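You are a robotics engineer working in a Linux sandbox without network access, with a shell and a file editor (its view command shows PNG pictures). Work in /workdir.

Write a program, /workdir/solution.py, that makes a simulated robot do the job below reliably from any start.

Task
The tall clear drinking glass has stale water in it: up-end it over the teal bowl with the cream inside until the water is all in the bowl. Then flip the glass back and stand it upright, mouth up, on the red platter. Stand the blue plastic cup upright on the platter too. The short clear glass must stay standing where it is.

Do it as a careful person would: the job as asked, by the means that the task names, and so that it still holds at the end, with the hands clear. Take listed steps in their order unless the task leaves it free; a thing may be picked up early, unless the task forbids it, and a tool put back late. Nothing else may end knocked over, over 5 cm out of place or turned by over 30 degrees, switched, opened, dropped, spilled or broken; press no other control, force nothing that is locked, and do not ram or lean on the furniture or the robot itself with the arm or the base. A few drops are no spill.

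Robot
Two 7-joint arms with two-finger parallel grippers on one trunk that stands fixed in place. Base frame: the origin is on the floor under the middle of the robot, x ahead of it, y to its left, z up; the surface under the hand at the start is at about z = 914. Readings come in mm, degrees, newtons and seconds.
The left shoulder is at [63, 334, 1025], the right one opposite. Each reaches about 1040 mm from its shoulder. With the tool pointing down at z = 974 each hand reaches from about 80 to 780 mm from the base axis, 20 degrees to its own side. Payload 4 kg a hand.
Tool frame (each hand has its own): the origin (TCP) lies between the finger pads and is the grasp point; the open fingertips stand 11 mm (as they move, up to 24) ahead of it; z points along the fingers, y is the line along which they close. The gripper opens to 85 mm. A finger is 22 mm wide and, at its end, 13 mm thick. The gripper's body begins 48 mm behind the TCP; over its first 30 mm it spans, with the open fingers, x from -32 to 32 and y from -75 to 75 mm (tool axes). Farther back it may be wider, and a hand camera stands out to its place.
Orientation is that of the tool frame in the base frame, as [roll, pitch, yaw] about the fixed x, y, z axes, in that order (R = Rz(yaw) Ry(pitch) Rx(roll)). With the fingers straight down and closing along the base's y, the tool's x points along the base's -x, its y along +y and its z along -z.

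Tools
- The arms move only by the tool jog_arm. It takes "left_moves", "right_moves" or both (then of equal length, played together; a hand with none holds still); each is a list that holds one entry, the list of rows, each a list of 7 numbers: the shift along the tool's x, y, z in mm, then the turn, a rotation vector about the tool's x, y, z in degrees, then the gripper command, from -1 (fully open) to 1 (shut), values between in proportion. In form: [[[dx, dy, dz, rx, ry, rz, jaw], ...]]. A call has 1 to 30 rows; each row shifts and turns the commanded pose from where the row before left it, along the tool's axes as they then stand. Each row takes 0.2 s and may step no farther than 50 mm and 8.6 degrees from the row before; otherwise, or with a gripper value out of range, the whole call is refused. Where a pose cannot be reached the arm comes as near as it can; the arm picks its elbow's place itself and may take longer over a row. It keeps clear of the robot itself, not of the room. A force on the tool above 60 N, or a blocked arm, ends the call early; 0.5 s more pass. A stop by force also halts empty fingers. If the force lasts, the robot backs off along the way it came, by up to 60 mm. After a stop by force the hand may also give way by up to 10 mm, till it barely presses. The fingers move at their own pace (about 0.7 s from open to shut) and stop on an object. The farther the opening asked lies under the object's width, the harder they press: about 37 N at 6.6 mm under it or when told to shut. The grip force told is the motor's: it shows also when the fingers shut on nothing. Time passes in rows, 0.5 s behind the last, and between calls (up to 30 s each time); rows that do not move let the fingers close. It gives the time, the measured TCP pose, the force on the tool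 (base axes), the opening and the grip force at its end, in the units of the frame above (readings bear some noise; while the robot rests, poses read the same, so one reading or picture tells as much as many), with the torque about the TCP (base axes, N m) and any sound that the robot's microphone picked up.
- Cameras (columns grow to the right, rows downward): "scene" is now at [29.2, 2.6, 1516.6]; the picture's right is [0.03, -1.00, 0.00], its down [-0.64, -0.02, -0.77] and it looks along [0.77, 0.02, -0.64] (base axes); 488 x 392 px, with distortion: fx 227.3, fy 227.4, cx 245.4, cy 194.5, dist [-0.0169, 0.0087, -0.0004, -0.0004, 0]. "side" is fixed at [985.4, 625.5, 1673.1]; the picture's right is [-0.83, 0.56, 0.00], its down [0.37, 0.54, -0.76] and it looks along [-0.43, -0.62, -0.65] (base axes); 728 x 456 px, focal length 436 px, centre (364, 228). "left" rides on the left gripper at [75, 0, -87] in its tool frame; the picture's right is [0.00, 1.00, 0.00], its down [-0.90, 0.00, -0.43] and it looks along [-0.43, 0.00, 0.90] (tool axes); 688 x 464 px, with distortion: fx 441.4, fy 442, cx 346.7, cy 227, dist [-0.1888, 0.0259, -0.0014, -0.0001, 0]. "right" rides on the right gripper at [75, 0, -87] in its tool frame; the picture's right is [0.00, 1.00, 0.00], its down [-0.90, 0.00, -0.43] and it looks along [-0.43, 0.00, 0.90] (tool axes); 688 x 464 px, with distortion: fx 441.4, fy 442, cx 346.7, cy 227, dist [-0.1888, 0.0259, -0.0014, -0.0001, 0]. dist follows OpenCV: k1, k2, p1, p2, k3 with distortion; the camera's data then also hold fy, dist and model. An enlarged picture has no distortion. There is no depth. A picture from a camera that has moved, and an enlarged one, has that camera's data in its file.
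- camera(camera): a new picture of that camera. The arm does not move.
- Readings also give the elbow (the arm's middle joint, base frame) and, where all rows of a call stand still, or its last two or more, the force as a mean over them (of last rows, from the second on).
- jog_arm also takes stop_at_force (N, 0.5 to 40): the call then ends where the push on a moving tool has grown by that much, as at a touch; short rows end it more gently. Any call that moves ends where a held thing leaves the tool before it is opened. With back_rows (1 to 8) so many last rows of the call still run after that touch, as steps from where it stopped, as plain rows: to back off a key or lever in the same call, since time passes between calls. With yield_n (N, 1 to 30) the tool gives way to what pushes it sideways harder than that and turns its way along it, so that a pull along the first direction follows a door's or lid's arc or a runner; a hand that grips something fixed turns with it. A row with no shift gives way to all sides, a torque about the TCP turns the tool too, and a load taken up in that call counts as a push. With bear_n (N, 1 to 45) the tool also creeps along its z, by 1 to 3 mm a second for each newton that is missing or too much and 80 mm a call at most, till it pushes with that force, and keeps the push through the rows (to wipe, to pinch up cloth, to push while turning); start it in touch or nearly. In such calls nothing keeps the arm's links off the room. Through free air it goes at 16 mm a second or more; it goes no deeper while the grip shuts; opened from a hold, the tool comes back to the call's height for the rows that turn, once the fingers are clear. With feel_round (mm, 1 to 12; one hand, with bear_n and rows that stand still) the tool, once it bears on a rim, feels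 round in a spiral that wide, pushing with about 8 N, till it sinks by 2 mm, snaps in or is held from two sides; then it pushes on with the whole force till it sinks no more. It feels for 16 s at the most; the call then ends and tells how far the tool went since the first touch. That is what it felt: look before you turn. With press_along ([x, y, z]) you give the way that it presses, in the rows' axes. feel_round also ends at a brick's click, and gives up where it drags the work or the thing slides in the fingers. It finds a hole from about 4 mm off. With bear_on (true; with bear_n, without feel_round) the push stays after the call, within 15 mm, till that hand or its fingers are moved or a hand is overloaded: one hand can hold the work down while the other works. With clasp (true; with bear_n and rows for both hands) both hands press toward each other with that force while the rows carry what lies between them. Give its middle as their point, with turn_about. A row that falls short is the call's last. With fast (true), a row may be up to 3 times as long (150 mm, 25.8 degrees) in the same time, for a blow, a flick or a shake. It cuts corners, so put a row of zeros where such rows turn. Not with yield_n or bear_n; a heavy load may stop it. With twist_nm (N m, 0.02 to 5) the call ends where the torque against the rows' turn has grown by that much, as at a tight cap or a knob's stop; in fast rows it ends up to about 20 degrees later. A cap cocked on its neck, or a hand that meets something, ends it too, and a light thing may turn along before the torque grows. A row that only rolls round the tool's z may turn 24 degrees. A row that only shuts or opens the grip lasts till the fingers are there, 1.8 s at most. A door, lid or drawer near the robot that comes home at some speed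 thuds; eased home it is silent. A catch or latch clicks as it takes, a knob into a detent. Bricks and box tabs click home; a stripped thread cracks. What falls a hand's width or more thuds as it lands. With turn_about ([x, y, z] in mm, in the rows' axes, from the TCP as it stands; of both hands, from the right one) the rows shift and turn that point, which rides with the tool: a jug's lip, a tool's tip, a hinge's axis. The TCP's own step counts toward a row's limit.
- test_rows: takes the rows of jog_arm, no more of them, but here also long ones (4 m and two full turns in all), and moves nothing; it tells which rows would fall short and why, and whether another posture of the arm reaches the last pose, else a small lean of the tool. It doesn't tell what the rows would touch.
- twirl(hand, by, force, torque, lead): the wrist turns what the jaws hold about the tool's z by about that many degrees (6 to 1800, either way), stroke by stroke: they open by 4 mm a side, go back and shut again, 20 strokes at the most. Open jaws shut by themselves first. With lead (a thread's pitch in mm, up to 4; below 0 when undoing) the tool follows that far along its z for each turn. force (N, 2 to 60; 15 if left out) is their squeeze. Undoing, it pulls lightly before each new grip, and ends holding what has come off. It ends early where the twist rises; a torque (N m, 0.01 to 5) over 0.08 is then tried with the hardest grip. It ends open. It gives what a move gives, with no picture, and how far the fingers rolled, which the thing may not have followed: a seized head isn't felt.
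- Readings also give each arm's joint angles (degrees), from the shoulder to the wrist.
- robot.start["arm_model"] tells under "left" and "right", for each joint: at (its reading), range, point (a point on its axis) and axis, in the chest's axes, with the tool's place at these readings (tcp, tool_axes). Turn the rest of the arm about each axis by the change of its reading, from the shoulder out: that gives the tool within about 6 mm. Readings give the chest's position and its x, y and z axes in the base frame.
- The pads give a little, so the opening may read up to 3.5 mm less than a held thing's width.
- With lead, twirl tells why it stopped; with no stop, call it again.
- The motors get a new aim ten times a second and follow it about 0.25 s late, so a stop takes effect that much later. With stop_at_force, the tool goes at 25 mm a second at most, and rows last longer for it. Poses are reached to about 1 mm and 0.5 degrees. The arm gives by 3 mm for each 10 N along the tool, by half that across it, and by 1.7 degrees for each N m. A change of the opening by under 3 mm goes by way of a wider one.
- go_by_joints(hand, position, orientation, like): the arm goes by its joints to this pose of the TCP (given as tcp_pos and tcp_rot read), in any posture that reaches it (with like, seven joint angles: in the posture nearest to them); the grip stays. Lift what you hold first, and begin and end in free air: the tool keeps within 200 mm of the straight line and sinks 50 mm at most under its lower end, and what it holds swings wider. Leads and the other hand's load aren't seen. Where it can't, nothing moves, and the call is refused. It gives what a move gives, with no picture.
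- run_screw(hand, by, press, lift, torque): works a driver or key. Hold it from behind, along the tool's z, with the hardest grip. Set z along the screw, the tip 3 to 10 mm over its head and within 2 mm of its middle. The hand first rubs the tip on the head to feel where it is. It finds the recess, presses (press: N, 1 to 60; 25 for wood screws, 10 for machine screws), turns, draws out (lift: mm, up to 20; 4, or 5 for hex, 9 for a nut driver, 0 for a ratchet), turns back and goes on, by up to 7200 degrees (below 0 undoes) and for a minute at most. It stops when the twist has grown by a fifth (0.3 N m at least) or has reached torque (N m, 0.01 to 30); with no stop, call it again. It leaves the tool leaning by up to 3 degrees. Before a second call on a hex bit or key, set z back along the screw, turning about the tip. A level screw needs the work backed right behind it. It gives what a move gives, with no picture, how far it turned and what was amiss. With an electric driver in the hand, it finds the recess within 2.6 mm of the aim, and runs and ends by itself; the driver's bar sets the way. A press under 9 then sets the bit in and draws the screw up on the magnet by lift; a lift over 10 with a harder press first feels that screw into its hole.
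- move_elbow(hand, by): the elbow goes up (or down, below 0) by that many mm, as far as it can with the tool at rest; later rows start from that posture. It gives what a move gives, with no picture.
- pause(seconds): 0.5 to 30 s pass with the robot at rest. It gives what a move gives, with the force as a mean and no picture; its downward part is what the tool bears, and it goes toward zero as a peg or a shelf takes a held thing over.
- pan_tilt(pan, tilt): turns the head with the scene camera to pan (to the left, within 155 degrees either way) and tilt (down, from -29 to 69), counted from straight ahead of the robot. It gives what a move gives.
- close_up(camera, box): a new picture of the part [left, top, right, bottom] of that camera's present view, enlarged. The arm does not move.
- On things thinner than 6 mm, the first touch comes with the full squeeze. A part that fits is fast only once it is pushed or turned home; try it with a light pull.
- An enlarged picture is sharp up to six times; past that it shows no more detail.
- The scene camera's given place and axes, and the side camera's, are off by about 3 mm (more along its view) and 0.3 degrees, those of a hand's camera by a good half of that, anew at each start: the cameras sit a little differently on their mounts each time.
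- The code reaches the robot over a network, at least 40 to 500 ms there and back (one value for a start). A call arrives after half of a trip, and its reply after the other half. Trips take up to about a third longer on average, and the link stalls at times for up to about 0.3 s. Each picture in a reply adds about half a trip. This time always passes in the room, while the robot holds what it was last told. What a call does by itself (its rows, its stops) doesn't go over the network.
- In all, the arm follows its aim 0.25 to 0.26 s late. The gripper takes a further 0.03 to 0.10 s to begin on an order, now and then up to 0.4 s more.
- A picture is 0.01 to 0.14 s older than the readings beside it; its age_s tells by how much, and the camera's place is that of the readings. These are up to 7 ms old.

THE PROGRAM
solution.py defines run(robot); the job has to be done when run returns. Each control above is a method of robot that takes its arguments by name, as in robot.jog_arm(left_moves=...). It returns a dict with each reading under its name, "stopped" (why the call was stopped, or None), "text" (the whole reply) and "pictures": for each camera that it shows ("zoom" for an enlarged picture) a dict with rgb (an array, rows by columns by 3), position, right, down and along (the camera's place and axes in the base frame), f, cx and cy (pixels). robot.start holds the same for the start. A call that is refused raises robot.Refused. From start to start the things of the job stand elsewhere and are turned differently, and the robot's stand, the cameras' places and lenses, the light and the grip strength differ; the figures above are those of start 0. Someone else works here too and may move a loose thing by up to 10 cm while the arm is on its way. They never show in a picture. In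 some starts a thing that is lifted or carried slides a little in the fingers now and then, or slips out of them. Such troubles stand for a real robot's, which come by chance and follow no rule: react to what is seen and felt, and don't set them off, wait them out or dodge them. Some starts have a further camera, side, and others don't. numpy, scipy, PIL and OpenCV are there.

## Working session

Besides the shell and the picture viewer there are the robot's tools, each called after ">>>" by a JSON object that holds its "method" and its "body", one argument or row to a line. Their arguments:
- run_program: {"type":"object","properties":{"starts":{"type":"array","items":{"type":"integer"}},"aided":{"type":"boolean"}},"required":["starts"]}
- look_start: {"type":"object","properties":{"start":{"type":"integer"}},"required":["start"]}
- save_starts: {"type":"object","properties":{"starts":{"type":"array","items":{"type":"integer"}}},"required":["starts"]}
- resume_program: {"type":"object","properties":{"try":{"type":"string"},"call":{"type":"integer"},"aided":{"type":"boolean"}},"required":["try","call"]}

Start 0 reads:
t: 0.0
left_tcp_pos: [359.5, 110.2, 1223.1]
left_tcp_rot: [180.0, 0.0, 180.0]
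left_contact_force: [0.2, 0.1, 0.7]
left_ft_torque: [-0.03, 0.0, 0.0]
left_opening: 85.6
left_grip_force: 0.0
left_joint angles: [33.9, 9.9, -2.9, 62.9, 0.5, 107.2, 143.4]
left_elbow: [122.9, 292.2, 1438.4]
right_tcp_pos: [324.8, -189.8, 1222.8]
right_tcp_rot: [180.0, 0.0, 180.0]
right_contact_force: [0.7, -0.2, 1.1]
right_ft_torque: [-0.02, 0.02, 0.02]
right_opening: 85.3
right_grip_force: 0.0
right_joint angles: [32.7, -0.5, 5.0, 74.5, 0.1, 106.0, 152.3]
right_elbow: [60.4, -336.4, 1444.8]
chest position: [-0.1, -0.1, 1024.7]
chest axes: [[1.0, 0.0002, 0.0], [-0.0002, 1.0, 0.0], [0.0, 0.0, 1.0]]
head pan, tilt: [1.8, 39.7]
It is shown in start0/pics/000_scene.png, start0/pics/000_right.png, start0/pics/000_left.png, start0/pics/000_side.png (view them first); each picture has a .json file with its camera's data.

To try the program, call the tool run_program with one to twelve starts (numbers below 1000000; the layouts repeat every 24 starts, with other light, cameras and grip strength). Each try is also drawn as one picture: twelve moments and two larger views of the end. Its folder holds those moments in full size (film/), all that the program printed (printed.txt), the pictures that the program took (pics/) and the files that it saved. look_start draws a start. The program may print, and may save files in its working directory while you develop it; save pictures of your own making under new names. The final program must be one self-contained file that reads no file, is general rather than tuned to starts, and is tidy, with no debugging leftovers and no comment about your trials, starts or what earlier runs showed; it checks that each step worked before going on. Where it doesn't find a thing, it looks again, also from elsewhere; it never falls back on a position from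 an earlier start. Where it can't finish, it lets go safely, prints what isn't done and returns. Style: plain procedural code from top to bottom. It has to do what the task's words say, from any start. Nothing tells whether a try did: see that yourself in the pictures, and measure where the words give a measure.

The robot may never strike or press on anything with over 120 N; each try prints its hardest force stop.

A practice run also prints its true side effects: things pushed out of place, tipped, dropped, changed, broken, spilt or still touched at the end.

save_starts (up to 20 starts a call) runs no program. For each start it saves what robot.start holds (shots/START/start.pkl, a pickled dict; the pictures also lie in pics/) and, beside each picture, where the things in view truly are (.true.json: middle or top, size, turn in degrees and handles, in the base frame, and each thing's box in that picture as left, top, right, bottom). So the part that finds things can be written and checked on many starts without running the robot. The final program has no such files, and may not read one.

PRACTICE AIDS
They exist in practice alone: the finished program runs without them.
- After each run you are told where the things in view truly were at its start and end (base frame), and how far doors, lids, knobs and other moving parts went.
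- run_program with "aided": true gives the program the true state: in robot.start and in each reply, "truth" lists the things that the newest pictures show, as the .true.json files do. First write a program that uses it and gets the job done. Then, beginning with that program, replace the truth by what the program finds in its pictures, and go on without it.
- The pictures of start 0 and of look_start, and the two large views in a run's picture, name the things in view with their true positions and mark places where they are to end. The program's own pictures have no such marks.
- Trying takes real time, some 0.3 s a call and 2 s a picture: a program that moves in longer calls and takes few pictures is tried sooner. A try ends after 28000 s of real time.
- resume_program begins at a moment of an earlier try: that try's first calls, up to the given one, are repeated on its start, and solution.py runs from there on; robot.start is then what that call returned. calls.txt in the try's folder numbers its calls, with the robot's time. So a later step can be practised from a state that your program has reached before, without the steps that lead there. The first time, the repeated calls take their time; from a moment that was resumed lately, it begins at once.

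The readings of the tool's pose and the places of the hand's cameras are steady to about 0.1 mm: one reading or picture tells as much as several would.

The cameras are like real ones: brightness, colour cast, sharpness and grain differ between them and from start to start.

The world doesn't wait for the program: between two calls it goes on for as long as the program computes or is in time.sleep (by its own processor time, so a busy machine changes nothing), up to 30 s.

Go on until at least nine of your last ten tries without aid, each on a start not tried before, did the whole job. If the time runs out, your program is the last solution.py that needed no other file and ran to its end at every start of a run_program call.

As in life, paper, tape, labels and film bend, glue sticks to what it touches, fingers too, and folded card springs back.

```bash
cd /workdir; ls -laR . | head -50; cat start0/pics/*.json; nproc; free -g; python3 -c "import cv2, scipy, numpy; print(cv2.__version__, scipy.__version__, numpy.__version__)"
```

```text
.:
total 16
drwxr-xr-x  4 agent agent 4096 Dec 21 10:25 .
drwxr-xr-x 22 root  root  4096 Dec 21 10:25 ..
drwxr-xr-x  2 agent agent 4096 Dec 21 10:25 pics
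drwxr-xr-x  3 agent agent 4096 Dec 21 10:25 start0

./pics:
total 8
drwxr-xr-x 2 agent agent 4096 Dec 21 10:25 .
drwxr-xr-x 4 agent agent 4096 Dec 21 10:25 ..

./start0:
total 12
drwxr-xr-x 3 agent agent 4096 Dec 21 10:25 .
drwxr-xr-x 4 agent agent 4096 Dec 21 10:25 ..
drwxr-xr-x 2 agent agent 4096 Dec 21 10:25 pics

./start0/pics:
total 1520
drwxr-xr-x 2 agent agent   4096 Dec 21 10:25 .
drwxr-xr-x 3 agent agent   4096 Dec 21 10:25 ..
-rw-r--r-- 1 agent agent    270 Jan  1  1970 000_left.json
-rw-r--r-- 1 agent agent 363886 Jan  1  1970 000_left.png
-rw-r--r-- 1 agent agent    274 Jan  1  1970 000_right.json
-rw-r--r-- 1 agent agent 385937 Jan  1  1970 000_right.png
-rw-r--r-- 1 agent agent    273 Jan  1  1970 000_scene.json
-rw-r--r-- 1 agent agent 271566 Jan  1  1970 000_scene.png
-rw-r--r-- 1 agent agent    195 Jan  1  1970 000_side.json
-rw-r--r-- 1 agent agent 503405 Jan  1  1970 000_side.png
{"position": [285.7, 110.2, 1310.9], "right": [0.001, 1.0, 0.0], "down": [0.9017, -0.0008, 0.4324], "along": [0.4324, -0.0003, -0.9017], "f": 441.4, "cx": 346.7, "cy": 227.0, "fy": 442.0, "dist": [-0.1888, 0.0259, -0.0014, -0.0001, 0], "model": "radial", "age_s": 0.021}{"position": [250.1, -188.6, 1310.3], "right": [0.0011, 1.0, 0.0001], "down": [0.9016, -0.001, 0.4325], "along": [0.4325, -0.0004, -0.9016], "f": 441.4, "cx": 346.7, "cy": 227.0, "fy": 442.0, "dist": [-0.1888, 0.0259, -0.0014, -0.0001, 0], "model": "radial", "age_s": 0.013}{"position": [29.2, 2.6, 1516.6], "right": [0.0308, -0.9995, 0.0], "down": [-0.6383, -0.0196, -0.7696], "along": [0.7692, 0.0237, -0.6386], "f": 227.3, "cx": 245.4, "cy": 194.5, "fy": 227.4, "dist": [-0.0169, 0.0087, -0.0004, -0.0004, 0], "model": "radial", "age_s": 0.027}{"position": [985.4, 625.5, 1673.1], "right": [-0.8252, 0.5649, 0.0], "down":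 [0.3696, 0.5399, -0.7563], "along": [-0.4272, -0.624, -0.6543], "f": 435.7, "cx": 364.0, "cy": 228.0, "age_s": 0.032}2
               total        used        free      shared  buff/cache   available
Mem:               3           0           3           0           0           3
Swap:              0           0           0
4.12.0 1.16.1 2.3.5
```

View /workdir/start0/pics/000_scene.png

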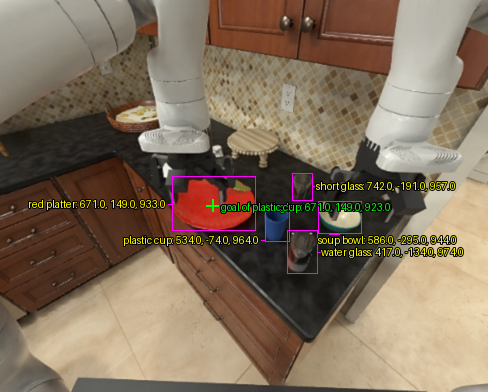

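View /workdir/start0/pics/000_right.png

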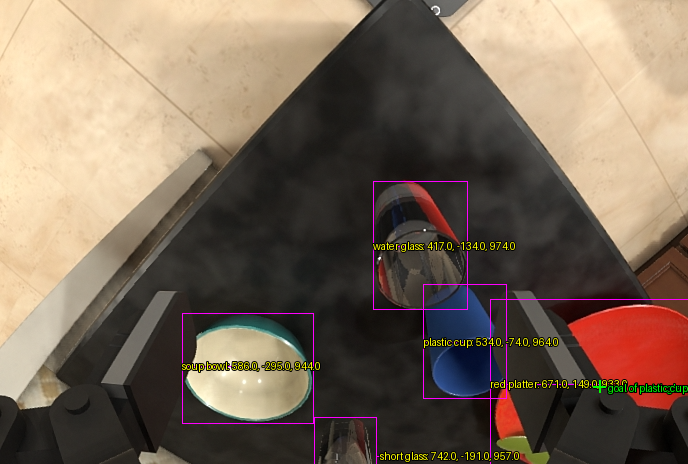

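View /workdir/start0/pics/000_left.png

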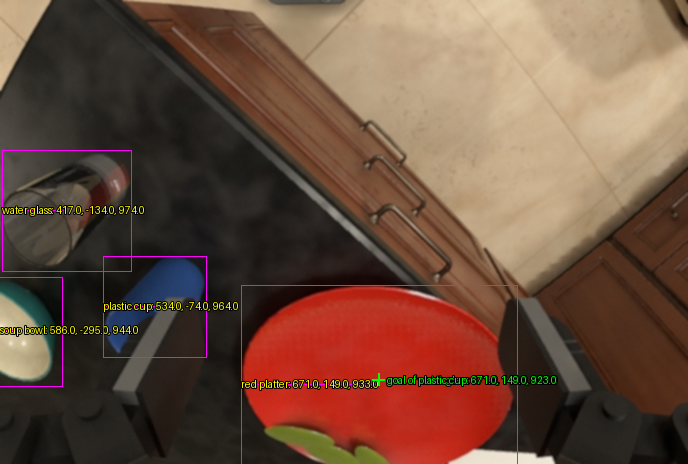

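View /workdir/start0/pics/000_side.png

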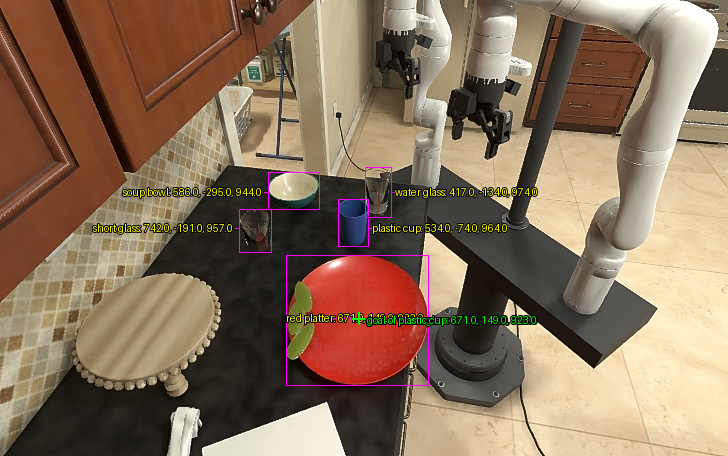

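>>> {"method": "save_starts", "body": {
  "starts": [0,1,2,3,4,5,6,7,8,9,10,11,12,13,14,15,16,17,18,19]
}}

```text
shots/0: start.pkl, pics/000_scene.true.json, pics/000_right.true.json, pics/000_left.true.json, pics/000_side.true.json
shots/1: start.pkl, pics/000_scene.true.json, pics/000_right.true.json, pics/000_left.true.json, pics/000_side.true.json
shots/2: start.pkl, pics/000_scene.true.json, pics/000_right.true.json, pics/000_left.true.json, pics/000_side.true.json
shots/3: start.pkl, pics/000_scene.true.json, pics/000_right.true.json, pics/000_left.true.json, pics/000_side.true.json
shots/4: start.pkl, pics/000_scene.true.json, pics/000_right.true.json, pics/000_left.true.json, pics/000_side.true.json
shots/5: start.pkl, pics/000_scene.true.json, pics/000_right.true.json, pics/000_left.true.json, pics/000_side.true.json
shots/6: start.pkl, pics/000_scene.true.json, pics/000_right.true.json, pics/000_left.true.json, pics/000_side.true.json
shots/7: start.pkl, pics/000_scene.true.json, pics/000_right.true.json, pics/000_left.true.json, pics/000_side.true.json
shots/8: start.pkl, pics/000_scene.true.json, pics/000_right.true.json, pics/000_left.true.json, pics/000_side.true.json
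shots/9: start.pkl, pics/000_scene.true.json, pics/000_right.true.json, pics/000_left.true.json, pics/000_side.true.json
shots/10: start.pkl, pics/000_scene.true.json, pics/000_right.true.json, pics/000_left.true.json, pics/000_side.true.json
shots/11: start.pkl, pics/000_scene.true.json, pics/000_right.true.json, pics/000_left.true.json, pics/000_side.true.json
shots/12: start.pkl, pics/000_scene.true.json, pics/000_right.true.json, pics/000_left.true.json, pics/000_side.true.json
shots/13: start.pkl, pics/000_scene.true.json, pics/000_right.true.json, pics/000_left.true.json, pics/000_side.true.json
shots/14: start.pkl, pics/000_scene.true.json, pics/000_right.true.json, pics/000_left.true.json, pics/000_side.true.json
shots/15: start.pkl, pics/000_scene.true.json, pics/000_right.true.json, pics/000_left.true.json, pics/000_side.true.json
shots/16: start.pkl, pics/000_scene.true.json, pics/000_right.true.json, pics/000_left.true.json, pics/000_side.true.json
shots/17: start.pkl, pics/000_scene.true.json, pics/000_right.true.json, pics/000_left.true.json, pics/000_side.true.json
shots/18: start.pkl, pics/000_scene.true.json, pics/000_right.true.json, pics/000_left.true.json, pics/000_side.true.json
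shots/19: start.pkl, pics/000_scene.true.json, pics/000_right.true.json, pics/000_left.true.json, pics/000_side.true.json
```

```bash
cd /workdir; ls shots/0 shots/0/pics; cat shots/0/pics/000_scene.true.json; echo; cat shots/0/pics/000_side.true.json; python3 -c "
import pickle,pprint
s=pickle.load(open('shots/0/start.pkl','rb'))
for k,v in s.items():
    if k=='pictures':
        for c,p in v.items(): print(c,{a:(b if a!='rgb' else b.shape) for a,b in p.items()})
    else: print(k, ':', v)
"
```

```text
shots/0:
pics
start.pkl

shots/0/pics:
000_left.json
000_left.png
000_left.true.json
000_right.json
000_right.png
000_right.true.json
000_scene.json
000_scene.png
000_scene.true.json
000_side.json
000_side.png
000_side.true.json
{"time_s": 0.0, "things": [{"name": "water glass", "centre": [417.0, -134.0, 974.0], "size": [68.0, 68.0, 120.0], "yaw": -135.0, "tilt": 0, "foot_top_z": [914.0, 1034.0], "box": [287, 230, 317, 273]}, {"name": "soup bowl", "centre": [586.0, -295.0, 944.0], "size": [140.0, 133.0, 59.0], "yaw": 26.0, "tilt": 0, "foot_top_z": [914.0, 973.0], "box": [318, 201, 361, 233]}, {"name": "red platter", "centre": [671.0, 149.0, 933.0], "size": [330.0, 283.0, 38.0], "yaw": -127.0, "tilt": 0, "foot_top_z": [914.0, 952.0], "box": [172, 176, 255, 230]}, {"name": "plastic cup", "centre": [534.0, -74.0, 964.0], "size": [74.0, 72.0, 100.0], "yaw": -140.0, "tilt": 0, "foot_top_z": [914.0, 1014.0], "box": [265, 205, 289, 241]}, {"name": "short glass", "centre": [742.0, -191.0, 957.0], "size": [72.0, 72.0, 85.0], "yaw": -135.0, "tilt": 0, "foot_top_z": [914.0, 999.0], "box": [292, 173, 312, 200]}]}
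{"time_s": 0.0, "things": [{"name": "water glass", "centre": [417.0, -134.0, 974.0], "size": [68.0, 68.0, 120.0], "yaw": -135.0, "tilt": 0, "foot_top_z": [914.0, 1034.0], "box": [365, 167, 391, 217]}, {"name": "soup bowl", "centre": [586.0, -295.0, 944.0], "size": [140.0, 133.0, 59.0], "yaw": 26.0, "tilt": 0, "foot_top_z": [914.0, 973.0], "box": [268, 172, 319, 209]}, {"name": "red platter", "centre": [671.0, 149.0, 933.0], "size": [330.0, 283.0, 38.0], "yaw": -127.0, "tilt": 0, "foot_top_z": [914.0, 952.0], "box": [286, 255, 428, 385]}, {"name": "plastic cup", "centre": [534.0, -74.0, 964.0], "size": [74.0, 72.0, 100.0], "yaw": -140.0, "tilt": 0, "foot_top_z": [914.0, 1014.0], "box": [338, 199, 368, 246]}, {"name": "short glass", "centre": [742.0, -191.0, 957.0], "size": [72.0, 72.0, 85.0], "yaw": -135.0, "tilt": 0, "foot_top_z": [914.0, 999.0], "box": [239, 209, 271, 252]}]}stopped : None
text : t: 0.0
left_tcp_pos: [359.5, 110.2, 1223.1]
left_tcp_rot: [180.0, 0.0, 180.0]
left_contact_force: [0.2, 0.1, 0.7]
left_ft_torque: [-0.03, 0.0, 0.0]
left_opening: 85.6
left_grip_force: 0.0
left_joint angles: [33.9, 9.9, -2.9, 62.9, 0.5, 107.2, 143.4]
left_elbow: [122.9, 292.2, 1438.4]
right_tcp_pos: [324.8, -189.8, 1222.8]
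right_tcp_rot: [180.0, 0.0, 180.0]
right_contact_force: [0.7, -0.2, 1.1]
right_ft_torque: [-0.02, 0.02, 0.02]
right_opening: 85.3
right_grip_force: 0.0
right_joint angles: [32.7, -0.5, 5.0, 74.5, 0.1, 106.0, 152.3]
right_elbow: [60.4, -336.4, 1444.8]
chest position: [-0.1, -0.1, 1024.7]
chest axes: [[1.0, 0.0002, 0.0], [-0.0002, 1.0, 0.0], [0.0, 0.0, 1.0]]
head pan, tilt: [1.8, 39.7]
t : 0.0
left_tcp_pos : [359.5, 110.2, 1223.1]
left_tcp_rot : [180.0, 0.0, 180.0]
left_contact_force : [0.2, 0.1, 0.7]
left_ft_torque : [-0.03, 0.0, 0.0]
left_opening : 85.6
left_grip_force : 0.0
left_joint angles : [33.9, 9.9, -2.9, 62.9, 0.5, 107.2, 143.4]
left_elbow : [122.9, 292.2, 1438.4]
right_tcp_pos : [324.8, -189.8, 1222.8]
right_tcp_rot : [180.0, 0.0, 180.0]
right_contact_force : [0.7, -0.2, 1.1]
right_ft_torque : [-0.02, 0.02, 0.02]
right_opening : 85.3
right_grip_force : 0.0
right_joint angles : [32.7, -0.5, 5.0, 74.5, 0.1, 106.0, 152.3]
right_elbow : [60.4, -336.4, 1444.8]
chest position : [-0.1, -0.1, 1024.7]
chest axes : [[1.0, 0.0002, 0.0], [-0.0002, 1.0, 0.0], [0.0, 0.0, 1.0]]
head pan, tilt : [1.8, 39.7]
scene {'position': array([  29.2,    2.6, 1516.6]), 'right': array([ 0.0308, -0.9995,  0.    ]), 'down': array([-0.6383, -0.0196, -0.7696]), 'along': array([ 0.7692,  0.0237, -0.6386]), 'f': 227.3, 'cx': 245.4, 'cy': 194.5, 'fy': 227.4, 'dist': array([-0.0169,  0.0087, -0.0004, -0.0004,  0.    ]), 'model': 'radial', 'age_s': 0.027, 'rgb': (392, 488, 3)}
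right {'position': array([ 250.1, -188.6, 1310.3]), 'right': array([1.1e-03, 1.0e+00, 1.0e-04]), 'down': array([ 0.9016, -0.001 ,  0.4325]), 'along': array([ 4.325e-01, -4.000e-04, -9.016e-01]), 'f': 441.4, 'cx': 346.7, 'cy': 227.0, 'fy': 442.0, 'dist': array([-1.888e-01,  2.590e-02, -1.400e-03, -1.000e-04,  0.000e+00]), 'model': 'radial', 'age_s': 0.013, 'rgb': (464, 688, 3)}
left {'position': array([ 285.7,  110.2, 1310.9]), 'right': array([0.001, 1.   , 0.   ]), 'down': array([ 9.017e-01, -8.000e-04,  4.324e-01]), 'along': array([ 4.324e-01, -3.000e-04, -9.017e-01]), 'f': 441.4, 'cx': 346.7, 'cy': 227.0, 'fy': 442.0, 'dist': array([-1.888e-01,  2.590e-02, -1.400e-03, -1.000e-04,  0.000e+00]), 'model': 'radial', 'age_s': 0.021, 'rgb': (464, 688, 3)}
side {'position': array([ 985.4,  625.5, 1673.1]), 'right': array([-0.8252,  0.5649,  0.    ]), 'down': array([ 0.3696,  0.5399, -0.7563]), 'along': array([-0.4272, -0.624 , -0.6543]), 'f': 435.7, 'cx': 364.0, 'cy': 228.0, 'age_s': 0.032, 'rgb': (456, 728, 3)}
arm_model : {'left': {'at': [33.89, 9.87, -2.88, 62.93, 0.51, 107.22, 143.41], 'range': [[-175.0, 175.0], [-126.0, 126.0], [-175.0, 175.0], [2.0, 145.0], [-175.0, 175.0], [-117.0, 117.0], [-175.0, 175.0]], 'point': [[60.0, 330.0, -128.4], [63.0, 334.5, 0.0], [96.5, 319.6, 207.3], [122.6, 294.4, 414.6], [278.7, 170.7, 476.3], [359.8, 110.3, 507.7], [359.7, 110.1, 340.2]], 'axis': [[0.0, 0.0, -1.0], [0.5576, 0.8301, 0.0], [0.1423, -0.0956, 0.9852], [0.598, 0.8014, -0.0086], [0.7671, -0.5692, 0.296], [0.5959, 0.8031, 0.0], [0.0, 0.0, -1.0]], 'slides': [False, False, False, False, False, False, False], 'tcp': [359.7, 110.1, 198.2], 'tool_axes': [[-1.0, -0.0002, 0.0], [-0.0002, 1.0, 0.0], [0.0, 0.0, -1.0]]}, 'right': {'at': [32.73, -0.51, 5.03, 74.45, 0.06, 106.04, 152.33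], 'range': [[-175.0, 175.0], [-126.0, 126.0], [-175.0, 175.0], [2.0, 145.0], [-175.0, 175.0], [-117.0, 117.0], [-175.0, 175.0]], 'point': [[60.0, -330.0, -128.4], [62.9, -334.5, 0.0], [64.8, -340.9, 210.4], [60.2, -336.3, 420.7], [234.6, -237.5, 478.4], [324.7, -190.1, 507.7], [324.7, -189.9, 340.2]], 'axis': [[0.0, 0.0, 1.0], [-0.5407, 0.8412, 0.0], [0.0075, 0.0048, -1.0], [-0.4649, 0.8853, 0.0008], [-0.8509, -0.4466, -0.2765], [-0.4647, 0.8855, -0.0002], [-0.0003, 0.0001, 1.0]], 'slides': [False, False, False, False, False, False, False], 'tcp': [324.7, -190.0, 198.2], 'tool_axes': [[-1.0, -0.0003, -0.0003], [-0.0003, 1.0, -0.0001], [0.0003, -0.0001, -1.0]]}}
```

>>> {"method": "save_starts", "body": {
  "starts": [20,21,22,23,24,25,26,27,28,29,30,31,32,33,34,35,36,37,38,39]
}}

```text
shots/20: start.pkl, pics/000_scene.true.json, pics/000_right.true.json, pics/000_left.true.json, pics/000_side.true.json
shots/21: start.pkl, pics/000_scene.true.json, pics/000_right.true.json, pics/000_left.true.json, pics/000_side.true.json
shots/22: start.pkl, pics/000_scene.true.json, pics/000_right.true.json, pics/000_left.true.json, pics/000_side.true.json
shots/23: start.pkl, pics/000_scene.true.json, pics/000_right.true.json, pics/000_left.true.json, pics/000_side.true.json
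shots/24: start.pkl, pics/000_scene.true.json, pics/000_right.true.json, pics/000_left.true.json, pics/000_side.true.json
shots/25: start.pkl, pics/000_scene.true.json, pics/000_right.true.json, pics/000_left.true.json, pics/000_side.true.json
shots/26: start.pkl, pics/000_scene.true.json, pics/000_right.true.json, pics/000_left.true.json, pics/000_side.true.json
shots/27: start.pkl, pics/000_scene.true.json, pics/000_right.true.json, pics/000_left.true.json, pics/000_side.true.json
shots/28: start.pkl, pics/000_scene.true.json, pics/000_right.true.json, pics/000_left.true.json, pics/000_side.true.json
shots/29: start.pkl, pics/000_scene.true.json, pics/000_right.true.json, pics/000_left.true.json, pics/000_side.true.json
shots/30: start.pkl, pics/000_scene.true.json, pics/000_right.true.json, pics/000_left.true.json, pics/000_side.true.json
shots/31: start.pkl, pics/000_scene.true.json, pics/000_right.true.json, pics/000_left.true.json, pics/000_side.true.json
shots/32: start.pkl, pics/000_scene.true.json, pics/000_right.true.json, pics/000_left.true.json, pics/000_side.true.json
shots/33: start.pkl, pics/000_scene.true.json, pics/000_right.true.json, pics/000_left.true.json, pics/000_side.true.json
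shots/34: start.pkl, pics/000_scene.true.json, pics/000_right.true.json, pics/000_left.true.json, pics/000_side.true.json
shots/35: start.pkl, pics/000_scene.true.json, pics/000_right.true.json, pics/000_left.true.json, pics/000_side.true.json
shots/36: start.pkl, pics/000_scene.true.json, pics/000_right.true.json, pics/000_left.true.json, pics/000_side.true.json
shots/37: start.pkl, pics/000_scene.true.json, pics/000_right.true.json, pics/000_left.true.json, pics/000_side.true.json
shots/38: start.pkl, pics/000_scene.true.json, pics/000_right.true.json, pics/000_left.true.json, pics/000_side.true.json
shots/39: start.pkl, pics/000_scene.true.json, pics/000_right.true.json, pics/000_left.true.json, pics/000_side.true.json
```

```bash
cd /workdir; cat > summ.py <<'E'
import pickle,json,glob,os
for i in sorted(int(d) for d in os.listdir('shots')):
    s=pickle.load(open(f'shots/{i}/start.pkl','rb'))
    th={}
    for f in glob.glob(f'shots/{i}/pics/*.true.json'):
        for t in json.load(open(f))['things']: th[t['name']]=t
    print(i, list(s['pictures']), s['left_tcp_pos'], s['right_tcp_pos'], s['head pan, tilt'], s['chest position'], [ (p['rgb'].shape[:2], p['f']) for p in s['pictures'].values()])
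    print('    ', ' | '.join(f"{n[:7]} {[int(v) for v in t['centre']]} {[int(v) for v in t['size']]} {int(t['yaw'])}" for n,t in sorted(th.items())))
E
python3 summ.py
```

```text
0 ['scene', 'right', 'left', 'side'] [359.5, 110.2, 1223.1] [324.8, -189.8, 1222.8] [1.8, 39.7] [-0.1, -0.1, 1024.7] [((392, 488), 227.3), ((464, 688), 441.4), ((464, 688), 441.4), ((456, 728), 435.7)]
     plastic [534, -74, 964] [74, 72, 100] -140 | red pla [671, 149, 933] [330, 283, 38] -127 | short g [742, -191, 957] [72, 72, 85] -135 | soup bo [586, -295, 944] [140, 133, 59] 26 | water g [417, -134, 974] [68, 68, 120] -135
1 ['scene', 'right', 'left', 'side'] [351.9, 133.2, 1223.0] [353.4, -128.7, 1223.1] [4.4, 34.0] [0.1, -0.1, 1024.8] [((392, 488), 187.5), ((464, 688), 441.4), ((464, 688), 441.4), ((456, 728), 441.9)]
     plastic [544, 22, 964] [74, 72, 100] 158 | red pla [792, 170, 933] [330, 283, 38] -135 | short g [813, -120, 957] [72, 72, 85] -135 | soup bo [605, -147, 944] [140, 133, 59] -118 | water g [488, -64, 974] [68, 68, 120] -135
2 ['scene', 'right', 'left', 'side'] [349.6, 138.7, 1223.0] [333.4, -174.0, 1223.0] [7.0, 41.7] [-0.0, -0.1, 1024.8] [((392, 488), 190.7), ((464, 688), 441.4), ((464, 688), 441.4), ((456, 728), 442.2)]
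     plastic [523, -16, 964] [74, 72, 100] 178 | red pla [779, 132, 933] [330, 283, 38] -136 | short g [778, -156, 957] [72, 72, 85] -135 | soup bo [595, -182, 944] [140, 133, 59] 156 | water g [453, -99, 974] [68, 68, 120] -135
3 ['scene', 'right', 'left', 'side'] [346.4, 146.9, 1223.0] [360.7, -106.2, 1222.8] [-4.9, 46.8] [-0.1, 0.0, 1024.9] [((392, 488), 218.0), ((464, 688), 441.4), ((464, 688), 441.4), ((456, 728), 418.9)]
     plastic [525, 39, 964] [74, 72, 100] -110 | red pla [721, 170, 933] [330, 283, 38] -135 | short g [742, -120, 957] [72, 72, 85] -135 | soup bo [601, -209, 944] [140, 133, 59] 156 | water g [417, -64, 974] [68, 68, 120] -135
4 ['scene', 'right', 'left', 'side'] [343.7, 152.8, 1222.9] [358.0, -114.7, 1222.8] [10.2, 44.9] [-0.1, -0.1, 1024.8] [((392, 488), 248.1), ((464, 688), 441.4), ((464, 688), 441.4), ((456, 728), 420.5)]
     plastic [388, 70, 964] [74, 72, 100] 43 | red pla [704, 193, 933] [330, 283, 38] 48 | short g [742, -120, 957] [72, 72, 85] -135 | soup bo [522, -140, 944] [140, 133, 59] -124 | water g [417, -64, 974] [68, 68, 120] -135
5 ['scene', 'right', 'left', 'side'] [352.3, 131.8, 1222.9] [339.4, -162.3, 1223.2] [-2.7, 53.9] [-0.2, 0.1, 1024.8] [((392, 488), 206.5), ((464, 688), 441.4), ((464, 688), 441.4), ((456, 728), 420.6)]
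     plastic [618, -41, 964] [74, 72, 100] -45 | red pla [745, 168, 933] [330, 283, 38] -50 | short g [778, -155, 957] [72, 72, 85] -135 | soup bo [640, -237, 944] [140, 133, 59] 90 | water g [453, -99, 974] [68, 68, 120] -135
6 ['scene', 'right', 'left', 'side'] [341.7, 156.8, 1258.4] [338.2, -164.8, 1223.0] [3.5, 51.2] [0.0, 0.1, 1024.8] [((392, 488), 232.6), ((464, 688), 441.4), ((464, 688), 441.4), ((456, 728), 549.1)]
     plastic [518, -54, 964] [74, 72, 100] 140 | red pla [693, 125, 933] [330, 283, 38] -48 | short g [742, -191, 957] [72, 72, 85] -135 | soup bo [581, -249, 944] [140, 133, 59] -38 | water g [417, -134, 974] [68, 68, 120] -135
7 ['scene', 'right', 'left', 'side'] [350.1, 137.6, 1222.9] [356.0, -121.6, 1223.0] [4.0, 39.7] [0.1, -0.1, 1024.7] [((392, 488), 252.6), ((464, 688), 441.4), ((464, 688), 441.4), ((456, 728), 418.8)]
     plastic [475, 68, 964] [74, 72, 100] -139 | red pla [757, 134, 933] [330, 283, 38] -135 | short g [778, -155, 957] [72, 72, 85] -135 | soup bo [632, -201, 944] [140, 133, 59] 147 | water g [453, -99, 974] [68, 68, 120] -135
8 ['scene', 'right', 'left', 'side'] [347.1, 145.8, 1222.8] [347.4, -143.8, 1247.4] [-1.3, 44.4] [-0.1, -0.1, 1024.6] [((392, 488), 211.5), ((464, 688), 441.4), ((464, 688), 441.4), ((456, 728), 626.4)]
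     plastic [544, -65, 964] [74, 72, 100] -15 | red pla [721, 99, 933] [330, 283, 38] -135 | short g [742, -191, 957] [72, 72, 85] -135 | soup bo [611, -269, 944] [140, 133, 59] -75 | water g [417, -134, 974] [68, 68, 120] -135
9 ['scene', 'right', 'left', 'side'] [353.9, 127.3, 1223.1] [345.7, -147.8, 1223.0] [-5.0, 43.9] [-0.0, -0.1, 1024.7] [((392, 488), 209.0), ((464, 688), 441.4), ((464, 688), 441.4), ((456, 728), 476.8)]
     plastic [600, -27, 964] [74, 72, 100] 38 | red pla [757, 134, 933] [330, 283, 38] -135 | short g [778, -155, 957] [72, 72, 85] -135 | soup bo [561, -208, 944] [140, 133, 59] -121 | water g [453, -99, 974] [68, 68, 120] -135
10 ['scene', 'right', 'left', 'side'] [340.4, 160.0, 1223.1] [343.9, -152.4, 1223.0] [-3.8, 51.8] [-0.0, 0.1, 1025.0] [((392, 488), 241.4), ((464, 688), 441.4), ((464, 688), 441.4), ((456, 728), 436.1)]
     plastic [549, 25, 964] [74, 72, 100] 125 | red pla [757, 134, 933] [330, 283, 38] -135 | short g [778, -155, 957] [72, 72, 85] -135 | soup bo [621, -196, 944] [140, 133, 59] 161 | water g [453, -99, 974] [68, 68, 120] -135
11 ['scene', 'right', 'left', 'side'] [364.7, 92.2, 1222.9] [349.3, -139.6, 1223.2] [3.1, 46.2] [0.0, -0.0, 1024.8] [((392, 488), 204.3), ((464, 688), 441.4), ((464, 688), 441.4), ((456, 728), 626.4)]
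     plastic [392, -17, 964] [74, 72, 100] -101 | red pla [643, 97, 933] [330, 283, 38] 124 | short g [742, -191, 957] [72, 72, 85] -135 | soup bo [564, -240, 944] [140, 133, 59] -117 | water g [417, -134, 974] [68, 68, 120] -135
12 ['scene', 'right', 'left', 'side'] [329.9, 180.1, 1223.3] [338.3, -164.7, 1257.5] [5.9, 46.2] [0.0, 0.0, 1024.8] [((392, 488), 204.6), ((464, 688), 441.4), ((464, 688), 441.4), ((456, 728), 405.1)]
     plastic [705, -73, 964] [74, 72, 100] 58 | red pla [792, 170, 933] [330, 283, 38] -135 | short g [813, -120, 957] [72, 72, 85] -135 | soup bo [647, -194, 944] [140, 133, 59] 136 | water g [488, -64, 974] [68, 68, 120] -135
13 ['scene', 'right', 'left', 'side'] [326.3, 187.3, 1223.0] [360.0, -109.4, 1222.9] [-1.4, 41.7] [0.0, 0.1, 1024.8] [((392, 488), 193.4), ((464, 688), 441.4), ((464, 688), 441.4), ((456, 728), 417.2)]
     plastic [533, 42, 964] [74, 72, 100] -27 | red pla [792, 170, 933] [330, 283, 38] -135 | short g [813, -120, 957] [72, 72, 85] -135 | soup bo [651, -146, 944] [140, 133, 59] -132 | water g [488, -64, 974] [68, 68, 120] -135
14 ['scene', 'right', 'left', 'side'] [333.9, 173.2, 1222.8] [368.6, -74.5, 1222.9] [14.5, 43.2] [-0.2, -0.0, 1024.8] [((392, 488), 237.4), ((464, 688), 441.4), ((464, 688), 441.4), ((456, 728), 473.1)]
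     plastic [426, 70, 964] [74, 72, 100] -75 | red pla [721, 170, 933] [330, 283, 38] -135 | short g [742, -120, 957] [72, 72, 85] -135 | soup bo [575, -53, 944] [140, 133, 59] 135 | water g [417, -64, 974] [68, 68, 120] -135
15 ['scene', 'right', 'left', 'side'] [330.2, 180.4, 1222.9] [359.7, -109.4, 1223.0] [2.8, 54.2] [-0.0, 0.0, 1024.7] [((392, 488), 218.4), ((464, 688), 441.4), ((464, 688), 441.4), ((456, 728), 447.4)]
     plastic [495, -3, 964] [74, 72, 100] 85 | red pla [721, 170, 933] [330, 283, 38] -135 | short g [742, -120, 957] [72, 72, 85] -135 | soup bo [557, -175, 944] [140, 133, 59] 77 | water g [417, -64, 974] [68, 68, 120] -135
16 ['scene', 'right', 'left', 'side'] [329.1, 182.2, 1223.0] [351.2, -134.9, 1222.9] [5.2, 49.0] [-0.2, -0.0, 1024.7] [((392, 488), 193.7), ((464, 688), 441.4), ((464, 688), 441.4), ((456, 728), 456.4)]
     plastic [522, 113, 964] [74, 72, 100] 12 | red pla [757, 205, 933] [330, 283, 38] 137 | short g [813, -120, 957] [72, 72, 85] -135 | soup bo [638, -109, 944] [140, 133, 59] -33 | water g [488, -64, 974] [68, 68, 120] -135
17 ['scene', 'right', 'left', 'side'] [343.0, 154.5, 1223.1] [348.7, -141.3, 1256.3] [-9.5, 38.8] [-0.0, -0.1, 1024.8] [((392, 488), 228.8), ((464, 688), 441.4), ((464, 688), 441.4), ((456, 728), 433.4)]
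     plastic [467, -33, 964] [74, 72, 100] -40 | red pla [792, 99, 933] [330, 283, 38] -135 | short g [813, -191, 957] [72, 72, 85] -135 | soup bo [648, -163, 944] [140, 133, 59] -64 | water g [488, -134, 974] [68, 68, 120] -135
18 ['scene', 'right', 'left', 'side'] [339.5, 162.0, 1222.9] [356.9, -118.5, 1223.0] [-0.3, 49.6] [0.1, 0.0, 1024.6] [((392, 488), 209.6), ((464, 688), 441.4), ((464, 688), 441.4), ((456, 728), 443.9)]
     plastic [520, 70, 964] [74, 72, 100] 167 | red pla [724, 211, 933] [330, 283, 38] -130 | short g [778, -85, 957] [72, 72, 85] -135 | soup bo [602, -78, 944] [140, 133, 59] -141 | water g [453, -28, 974] [68, 68, 120] -135
19 ['scene', 'right', 'left', 'side'] [356.5, 120.1, 1222.8] [339.3, -162.7, 1223.1] [4.2, 48.6] [-0.1, -0.2, 1024.7] [((392, 488), 225.7), ((464, 688), 441.4), ((464, 688), 441.4), ((456, 728), 429.8)]
     plastic [642, -18, 964] [74, 72, 100] 129 | red pla [792, 170, 933] [330, 283, 38] -135 | short g [813, -120, 957] [72, 72, 85] -135 | soup bo [670, -216, 944] [140, 133, 59] 132 | water g [488, -64, 974] [68, 68, 120] -135
20 ['scene', 'right', 'left', 'side'] [367.5, 81.0, 1223.0] [326.3, -187.0, 1223.1] [-12.8, 47.7] [0.2, 0.0, 1024.9] [((392, 488), 212.2), ((464, 688), 441.4), ((464, 688), 441.4), ((456, 728), 456.7)]
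     plastic [534, -66, 964] [74, 72, 100] 170 | red pla [733, 78, 933] [330, 283, 38] -140 | short g [778, -226, 957] [72, 72, 85] -135 | soup bo [637, -307, 944] [140, 133, 59] -88 | water g [453, -170, 974] [68, 68, 120] -135
21 ['scene', 'right', 'left', 'side'] [350.1, 138.0, 1222.9] [352.6, -130.9, 1244.6] [0.7, 43.1] [0.0, -0.0, 1024.8] [((392, 488), 256.0), ((464, 688), 441.4), ((464, 688), 441.4), ((456, 728), 626.4)]
     plastic [597, -41, 964] [74, 72, 100] 140 | red pla [771, 136, 933] [330, 283, 38] 121 | short g [849, -155, 957] [72, 72, 85] -135 | soup bo [716, -230, 944] [140, 133, 59] -138 | water g [523, -99, 974] [68, 68, 120] -135
22 ['scene', 'right', 'left', 'side'] [351.0, 135.3, 1223.1] [352.8, -130.8, 1223.0] [-0.4, 41.2] [-0.1, -0.1, 1024.7] [((392, 488), 204.0), ((464, 688), 441.4), ((464, 688), 441.4), ((456, 728), 626.4)]
     plastic [525, -18, 964] [74, 72, 100] -177 | red pla [757, 134, 933] [330, 283, 38] -135 | short g [778, -156, 957] [72, 72, 85] -135 | soup bo [591, -140, 944] [140, 133, 59] 44 | water g [453, -99, 974] [68, 68, 120] -135
23 ['scene', 'right', 'left', 'side'] [353.2, 129.3, 1223.0] [353.1, -130.1, 1223.1] [-2.3, 51.0] [0.0, 0.1, 1024.9] [((392, 488), 217.1), ((464, 688), 441.4), ((464, 688), 441.4), ((456, 728), 626.4)]
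     plastic [459, 35, 964] [74, 72, 100] -51 | red pla [721, 99, 933] [330, 283, 38] -135 | short g [742, -191, 957] [72, 72, 85] -135 | soup bo [554, -177, 944] [140, 133, 59] 134 | water g [417, -134, 974] [68, 68, 120] -135
24 ['scene', 'right', 'left', 'side'] [366.1, 87.6, 1222.9] [318.2, -200.8, 1243.4] [-6.9, 44.4] [-0.1, 0.2, 1024.6] [((392, 488), 193.5), ((464, 688), 441.4), ((464, 688), 441.4), ((456, 728), 395.3)]
     plastic [534, -74, 964] [74, 72, 100] -140 | red pla [671, 149, 933] [330, 283, 38] -127 | short g [742, -191, 957] [72, 72, 85] -135 | soup bo [586, -295, 944] [140, 133, 59] 26 | water g [417, -134, 974] [68, 68, 120] -135
25 ['scene', 'right', 'left', 'side'] [340.6, 159.9, 1222.9] [339.0, -163.1, 1223.0] [8.2, 41.0] [0.1, -0.0, 1024.8] [((392, 488), 194.8), ((464, 688), 441.4), ((464, 688), 441.4), ((456, 728), 435.8)]
     plastic [544, 22, 964] [74, 72, 100] 158 | red pla [792, 170, 933] [330, 283, 38] -135 | short g [813, -120, 957] [72, 72, 85] -135 | soup bo [605, -147, 944] [140, 133, 59] -118 | water g [488, -64, 974] [68, 68, 120] -135
26 ['scene', 'right', 'left', 'side'] [333.8, 173.4, 1222.9] [329.1, -182.0, 1222.8] [-1.5, 43.8] [0.2, -0.1, 1024.7] [((392, 488), 247.8), ((464, 688), 441.4), ((464, 688), 441.4), ((456, 728), 424.0)]
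     plastic [523, -15, 964] [74, 72, 100] 178 | red pla [779, 132, 933] [330, 283, 38] -136 | short g [778, -155, 957] [72, 72, 85] -135 | soup bo [595, -182, 944] [140, 133, 59] 157 | water g [453, -99, 974] [68, 68, 120] -135
27 ['scene', 'right', 'left', 'side'] [341.3, 158.3, 1223.0] [361.9, -101.9, 1222.9] [3.9, 50.6] [0.1, -0.1, 1024.8] [((392, 488), 247.4), ((464, 688), 441.4), ((464, 688), 441.4), ((456, 728), 423.8)]
     plastic [525, 39, 964] [74, 72, 100] -110 | red pla [721, 170, 933] [330, 283, 38] -135 | short g [742, -120, 957] [72, 72, 85] -135 | soup bo [601, -209, 944] [140, 133, 59] 156 | water g [417, -64, 974] [68, 68, 120] -135
28 ['scene', 'right', 'left', 'side'] [332.9, 175.1, 1223.0] [364.4, -93.5, 1222.9] [9.7, 51.7] [0.1, -0.0, 1024.8] [((392, 488), 199.8), ((464, 688), 441.4), ((464, 688), 441.4), ((456, 728), 412.7)]
     plastic [388, 70, 964] [74, 72, 100] 43 | red pla [704, 193, 933] [330, 283, 38] 48 | short g [742, -120, 957] [72, 72, 85] -135 | soup bo [522, -140, 944] [140, 133, 59] -124 | water g [417, -64, 974] [68, 68, 120] -135
29 ['scene', 'right', 'left', 'side'] [358.0, 115.9, 1223.1] [338.6, -163.6, 1222.8] [0.4, 48.5] [0.1, -0.0, 1024.7] [((392, 488), 240.4), ((464, 688), 441.4), ((464, 688), 441.4), ((456, 728), 440.8)]
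     plastic [618, -41, 964] [74, 72, 100] -45 | red pla [745, 168, 933] [330, 283, 38] -50 | short g [778, -156, 957] [72, 72, 85] -135 | soup bo [640, -237, 944] [140, 133, 59] 90 | water g [453, -99, 974] [68, 68, 120] -135
30 ['scene', 'right', 'left', 'side'] [365.3, 89.5, 1223.0] [343.5, -153.3, 1223.1] [6.7, 45.9] [0.1, -0.1, 1024.7] [((392, 488), 204.1), ((464, 688), 441.4), ((464, 688), 441.4), ((456, 728), 463.2)]
     plastic [518, -54, 964] [74, 72, 100] 140 | red pla [693, 124, 933] [330, 283, 38] -48 | short g [742, -191, 957] [72, 72, 85] -135 | soup bo [581, -249, 944] [140, 133, 59] -38 | water g [417, -134, 974] [68, 68, 120] -135
31 ['scene', 'right', 'left', 'side'] [357.6, 116.5, 1223.1] [350.4, -136.7, 1223.0] [-5.5, 42.2] [0.2, -0.1, 1024.7] [((392, 488), 253.6), ((464, 688), 441.4), ((464, 688), 441.4), ((456, 728), 626.4)]
     plastic [475, 68, 964] [74, 72, 100] -140 | red pla [757, 134, 933] [330, 283, 38] -135 | short g [778, -156, 957] [72, 72, 85] -135 | soup bo [632, -201, 944] [140, 133, 59] 147 | water g [453, -99, 974] [68, 68, 120] -135
32 ['scene', 'right', 'left', 'side'] [350.6, 136.4, 1223.0] [336.2, -168.8, 1223.2] [0.4, 54.6] [0.1, -0.0, 1024.8] [((392, 488), 215.3), ((464, 688), 441.4), ((464, 688), 441.4), ((456, 728), 430.1)]
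     plastic [544, -65, 964] [74, 72, 100] -15 | red pla [721, 99, 933] [330, 283, 38] -135 | short g [742, -191, 957] [72, 72, 85] -135 | soup bo [611, -269, 944] [140, 133, 59] -75 | water g [417, -134, 974] [68, 68, 120] -135
33 ['scene', 'right', 'left', 'side'] [350.5, 137.1, 1223.0] [339.7, -161.6, 1223.0] [4.8, 47.8] [-0.1, 0.0, 1024.9] [((392, 488), 246.9), ((464, 688), 441.4), ((464, 688), 441.4), ((456, 728), 490.9)]
     plastic [600, -28, 964] [74, 72, 100] 38 | red pla [757, 134, 933] [330, 283, 38] -135 | short g [778, -156, 957] [72, 72, 85] -135 | soup bo [561, -208, 944] [140, 133, 59] -121 | water g [453, -99, 974] [68, 68, 120] -135
34 ['scene', 'right', 'left', 'side'] [333.8, 172.9, 1223.2] [350.2, -137.4, 1223.0] [-1.5, 45.9] [-0.0, 0.0, 1024.6] [((392, 488), 225.9), ((464, 688), 441.4), ((464, 688), 441.4), ((456, 728), 591.0)]
     plastic [549, 25, 964] [74, 72, 100] 125 | red pla [757, 134, 933] [330, 283, 38] -135 | short g [778, -156, 957] [72, 72, 85] -135 | soup bo [621, -197, 944] [140, 133, 59] 161 | water g [453, -99, 974] [68, 68, 120] -135
35 ['scene', 'right', 'left', 'side'] [346.8, 146.0, 1223.0] [329.0, -182.4, 1223.1] [-2.3, 49.9] [-0.1, 0.0, 1024.8] [((392, 488), 248.2), ((464, 688), 441.4), ((464, 688), 441.4), ((456, 728), 427.5)]
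     plastic [392, -17, 964] [74, 72, 100] -101 | red pla [643, 97, 933] [330, 283, 38] 124 | short g [742, -191, 957] [72, 72, 85] -135 | soup bo [564, -240, 944] [140, 133, 59] -116 | water g [417, -134, 974] [68, 68, 120] -135
36 ['scene', 'right', 'left', 'side'] [336.8, 167.3, 1223.1] [337.2, -166.4, 1223.1] [9.8, 47.8] [-0.2, -0.1, 1024.9] [((392, 488), 207.4), ((464, 688), 441.4), ((464, 688), 441.4), ((456, 728), 417.3)]
     plastic [705, -73, 964] [74, 72, 100] 58 | red pla [792, 170, 933] [330, 283, 38] -135 | short g [813, -120, 957] [72, 72, 85] -135 | soup bo [647, -194, 944] [140, 133, 59] 136 | water g [488, -64, 974] [68, 68, 120] -135
37 ['scene', 'right', 'left', 'side'] [340.0, 160.5, 1222.9] [348.4, -142.4, 1223.2] [7.8, 45.1] [-0.0, -0.0, 1024.7] [((392, 488), 201.7), ((464, 688), 441.4), ((464, 688), 441.4), ((456, 728), 626.4)]
     plastic [533, 42, 964] [74, 72, 100] -27 | red pla [792, 170, 933] [330, 283, 38] -135 | short g [813, -120, 957] [72, 72, 85] -135 | soup bo [651, -146, 944] [140, 133, 59] -132 | water g [488, -64, 974] [68, 68, 120] -135
38 ['scene', 'right', 'left', 'side'] [323.4, 192.3, 1257.2] [358.5, -113.7, 1222.9] [2.8, 51.4] [-0.1, 0.0, 1024.7] [((392, 488), 245.4), ((464, 688), 441.4), ((464, 688), 441.4), ((456, 728), 439.9)]
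     plastic [426, 70, 964] [74, 72, 100] -75 | red pla [721, 170, 933] [330, 283, 38] -135 | short g [742, -120, 957] [72, 72, 85] -135 | soup bo [575, -53, 944] [140, 133, 59] 135 | water g [417, -64, 974] [68, 68, 120] -135
39 ['scene', 'right', 'left', 'side'] [334.7, 172.1, 1223.0] [338.7, -163.4, 1248.6] [0.2, 53.1] [-0.0, -0.0, 1024.9] [((392, 488), 251.9), ((464, 688), 441.4), ((464, 688), 441.4), ((456, 728), 434.3)]
     plastic [495, -3, 964] [74, 72, 100] 85 | red pla [721, 170, 933] [330, 283, 38] -135 | short g [742, -120, 957] [72, 72, 85] -135 | soup bo [557, -175, 944] [140, 133, 59] 77 | water g [417, -64, 974] [68, 68, 120] -135
```

```bash
cd /workdir; cat > mont.py <<'E'
import pickle,sys,numpy as np,cv2
def mont(ims,cols,w=None):
    if w: ims=[cv2.resize(i,(w,int(i.shape[0]*w/i.shape[1])),interpolation=cv2.INTER_AREA) for i in ims]
    h=max(i.shape[0] for i in ims);W=max(i.shape[1] for i in ims)
    rows=(len(ims)+cols-1)//cols
    o=np.zeros((rows*h,cols*W,3),np.uint8)
    for k,i in enumerate(ims): o[k//cols*h:k//cols*h+i.shape[0],k%cols*W:k%cols*W+i.shape[1]]=i
    return o
if __name__=='__main__':
    cam=sys.argv[1]; ids=[int(a) for a in sys.argv[4:]]
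    ims=[]
    for i in ids:
        im=pickle.load(open(f'shots/{i}/start.pkl','rb'))['pictures'][cam]['rgb'][...,::-1].copy()
        cv2.putText(im,str(i),(5,25),0,1,(0,255,255),2); ims.append(im)
    cv2.imwrite('pics/m_'+cam+'.png',mont(ims,int(sys.argv[2]),int(sys.argv[3])))
E
python3 mont.py scene 4 488 0 1 2 3 4 5 6 7 8 9 10 11; python3 mont.py right 3 600 1 2 3 4 5 6 7 8 9; python3 mont.py side 3 600 1 2 3 4 5 6 7 8 9
```

```text
(no output)
```

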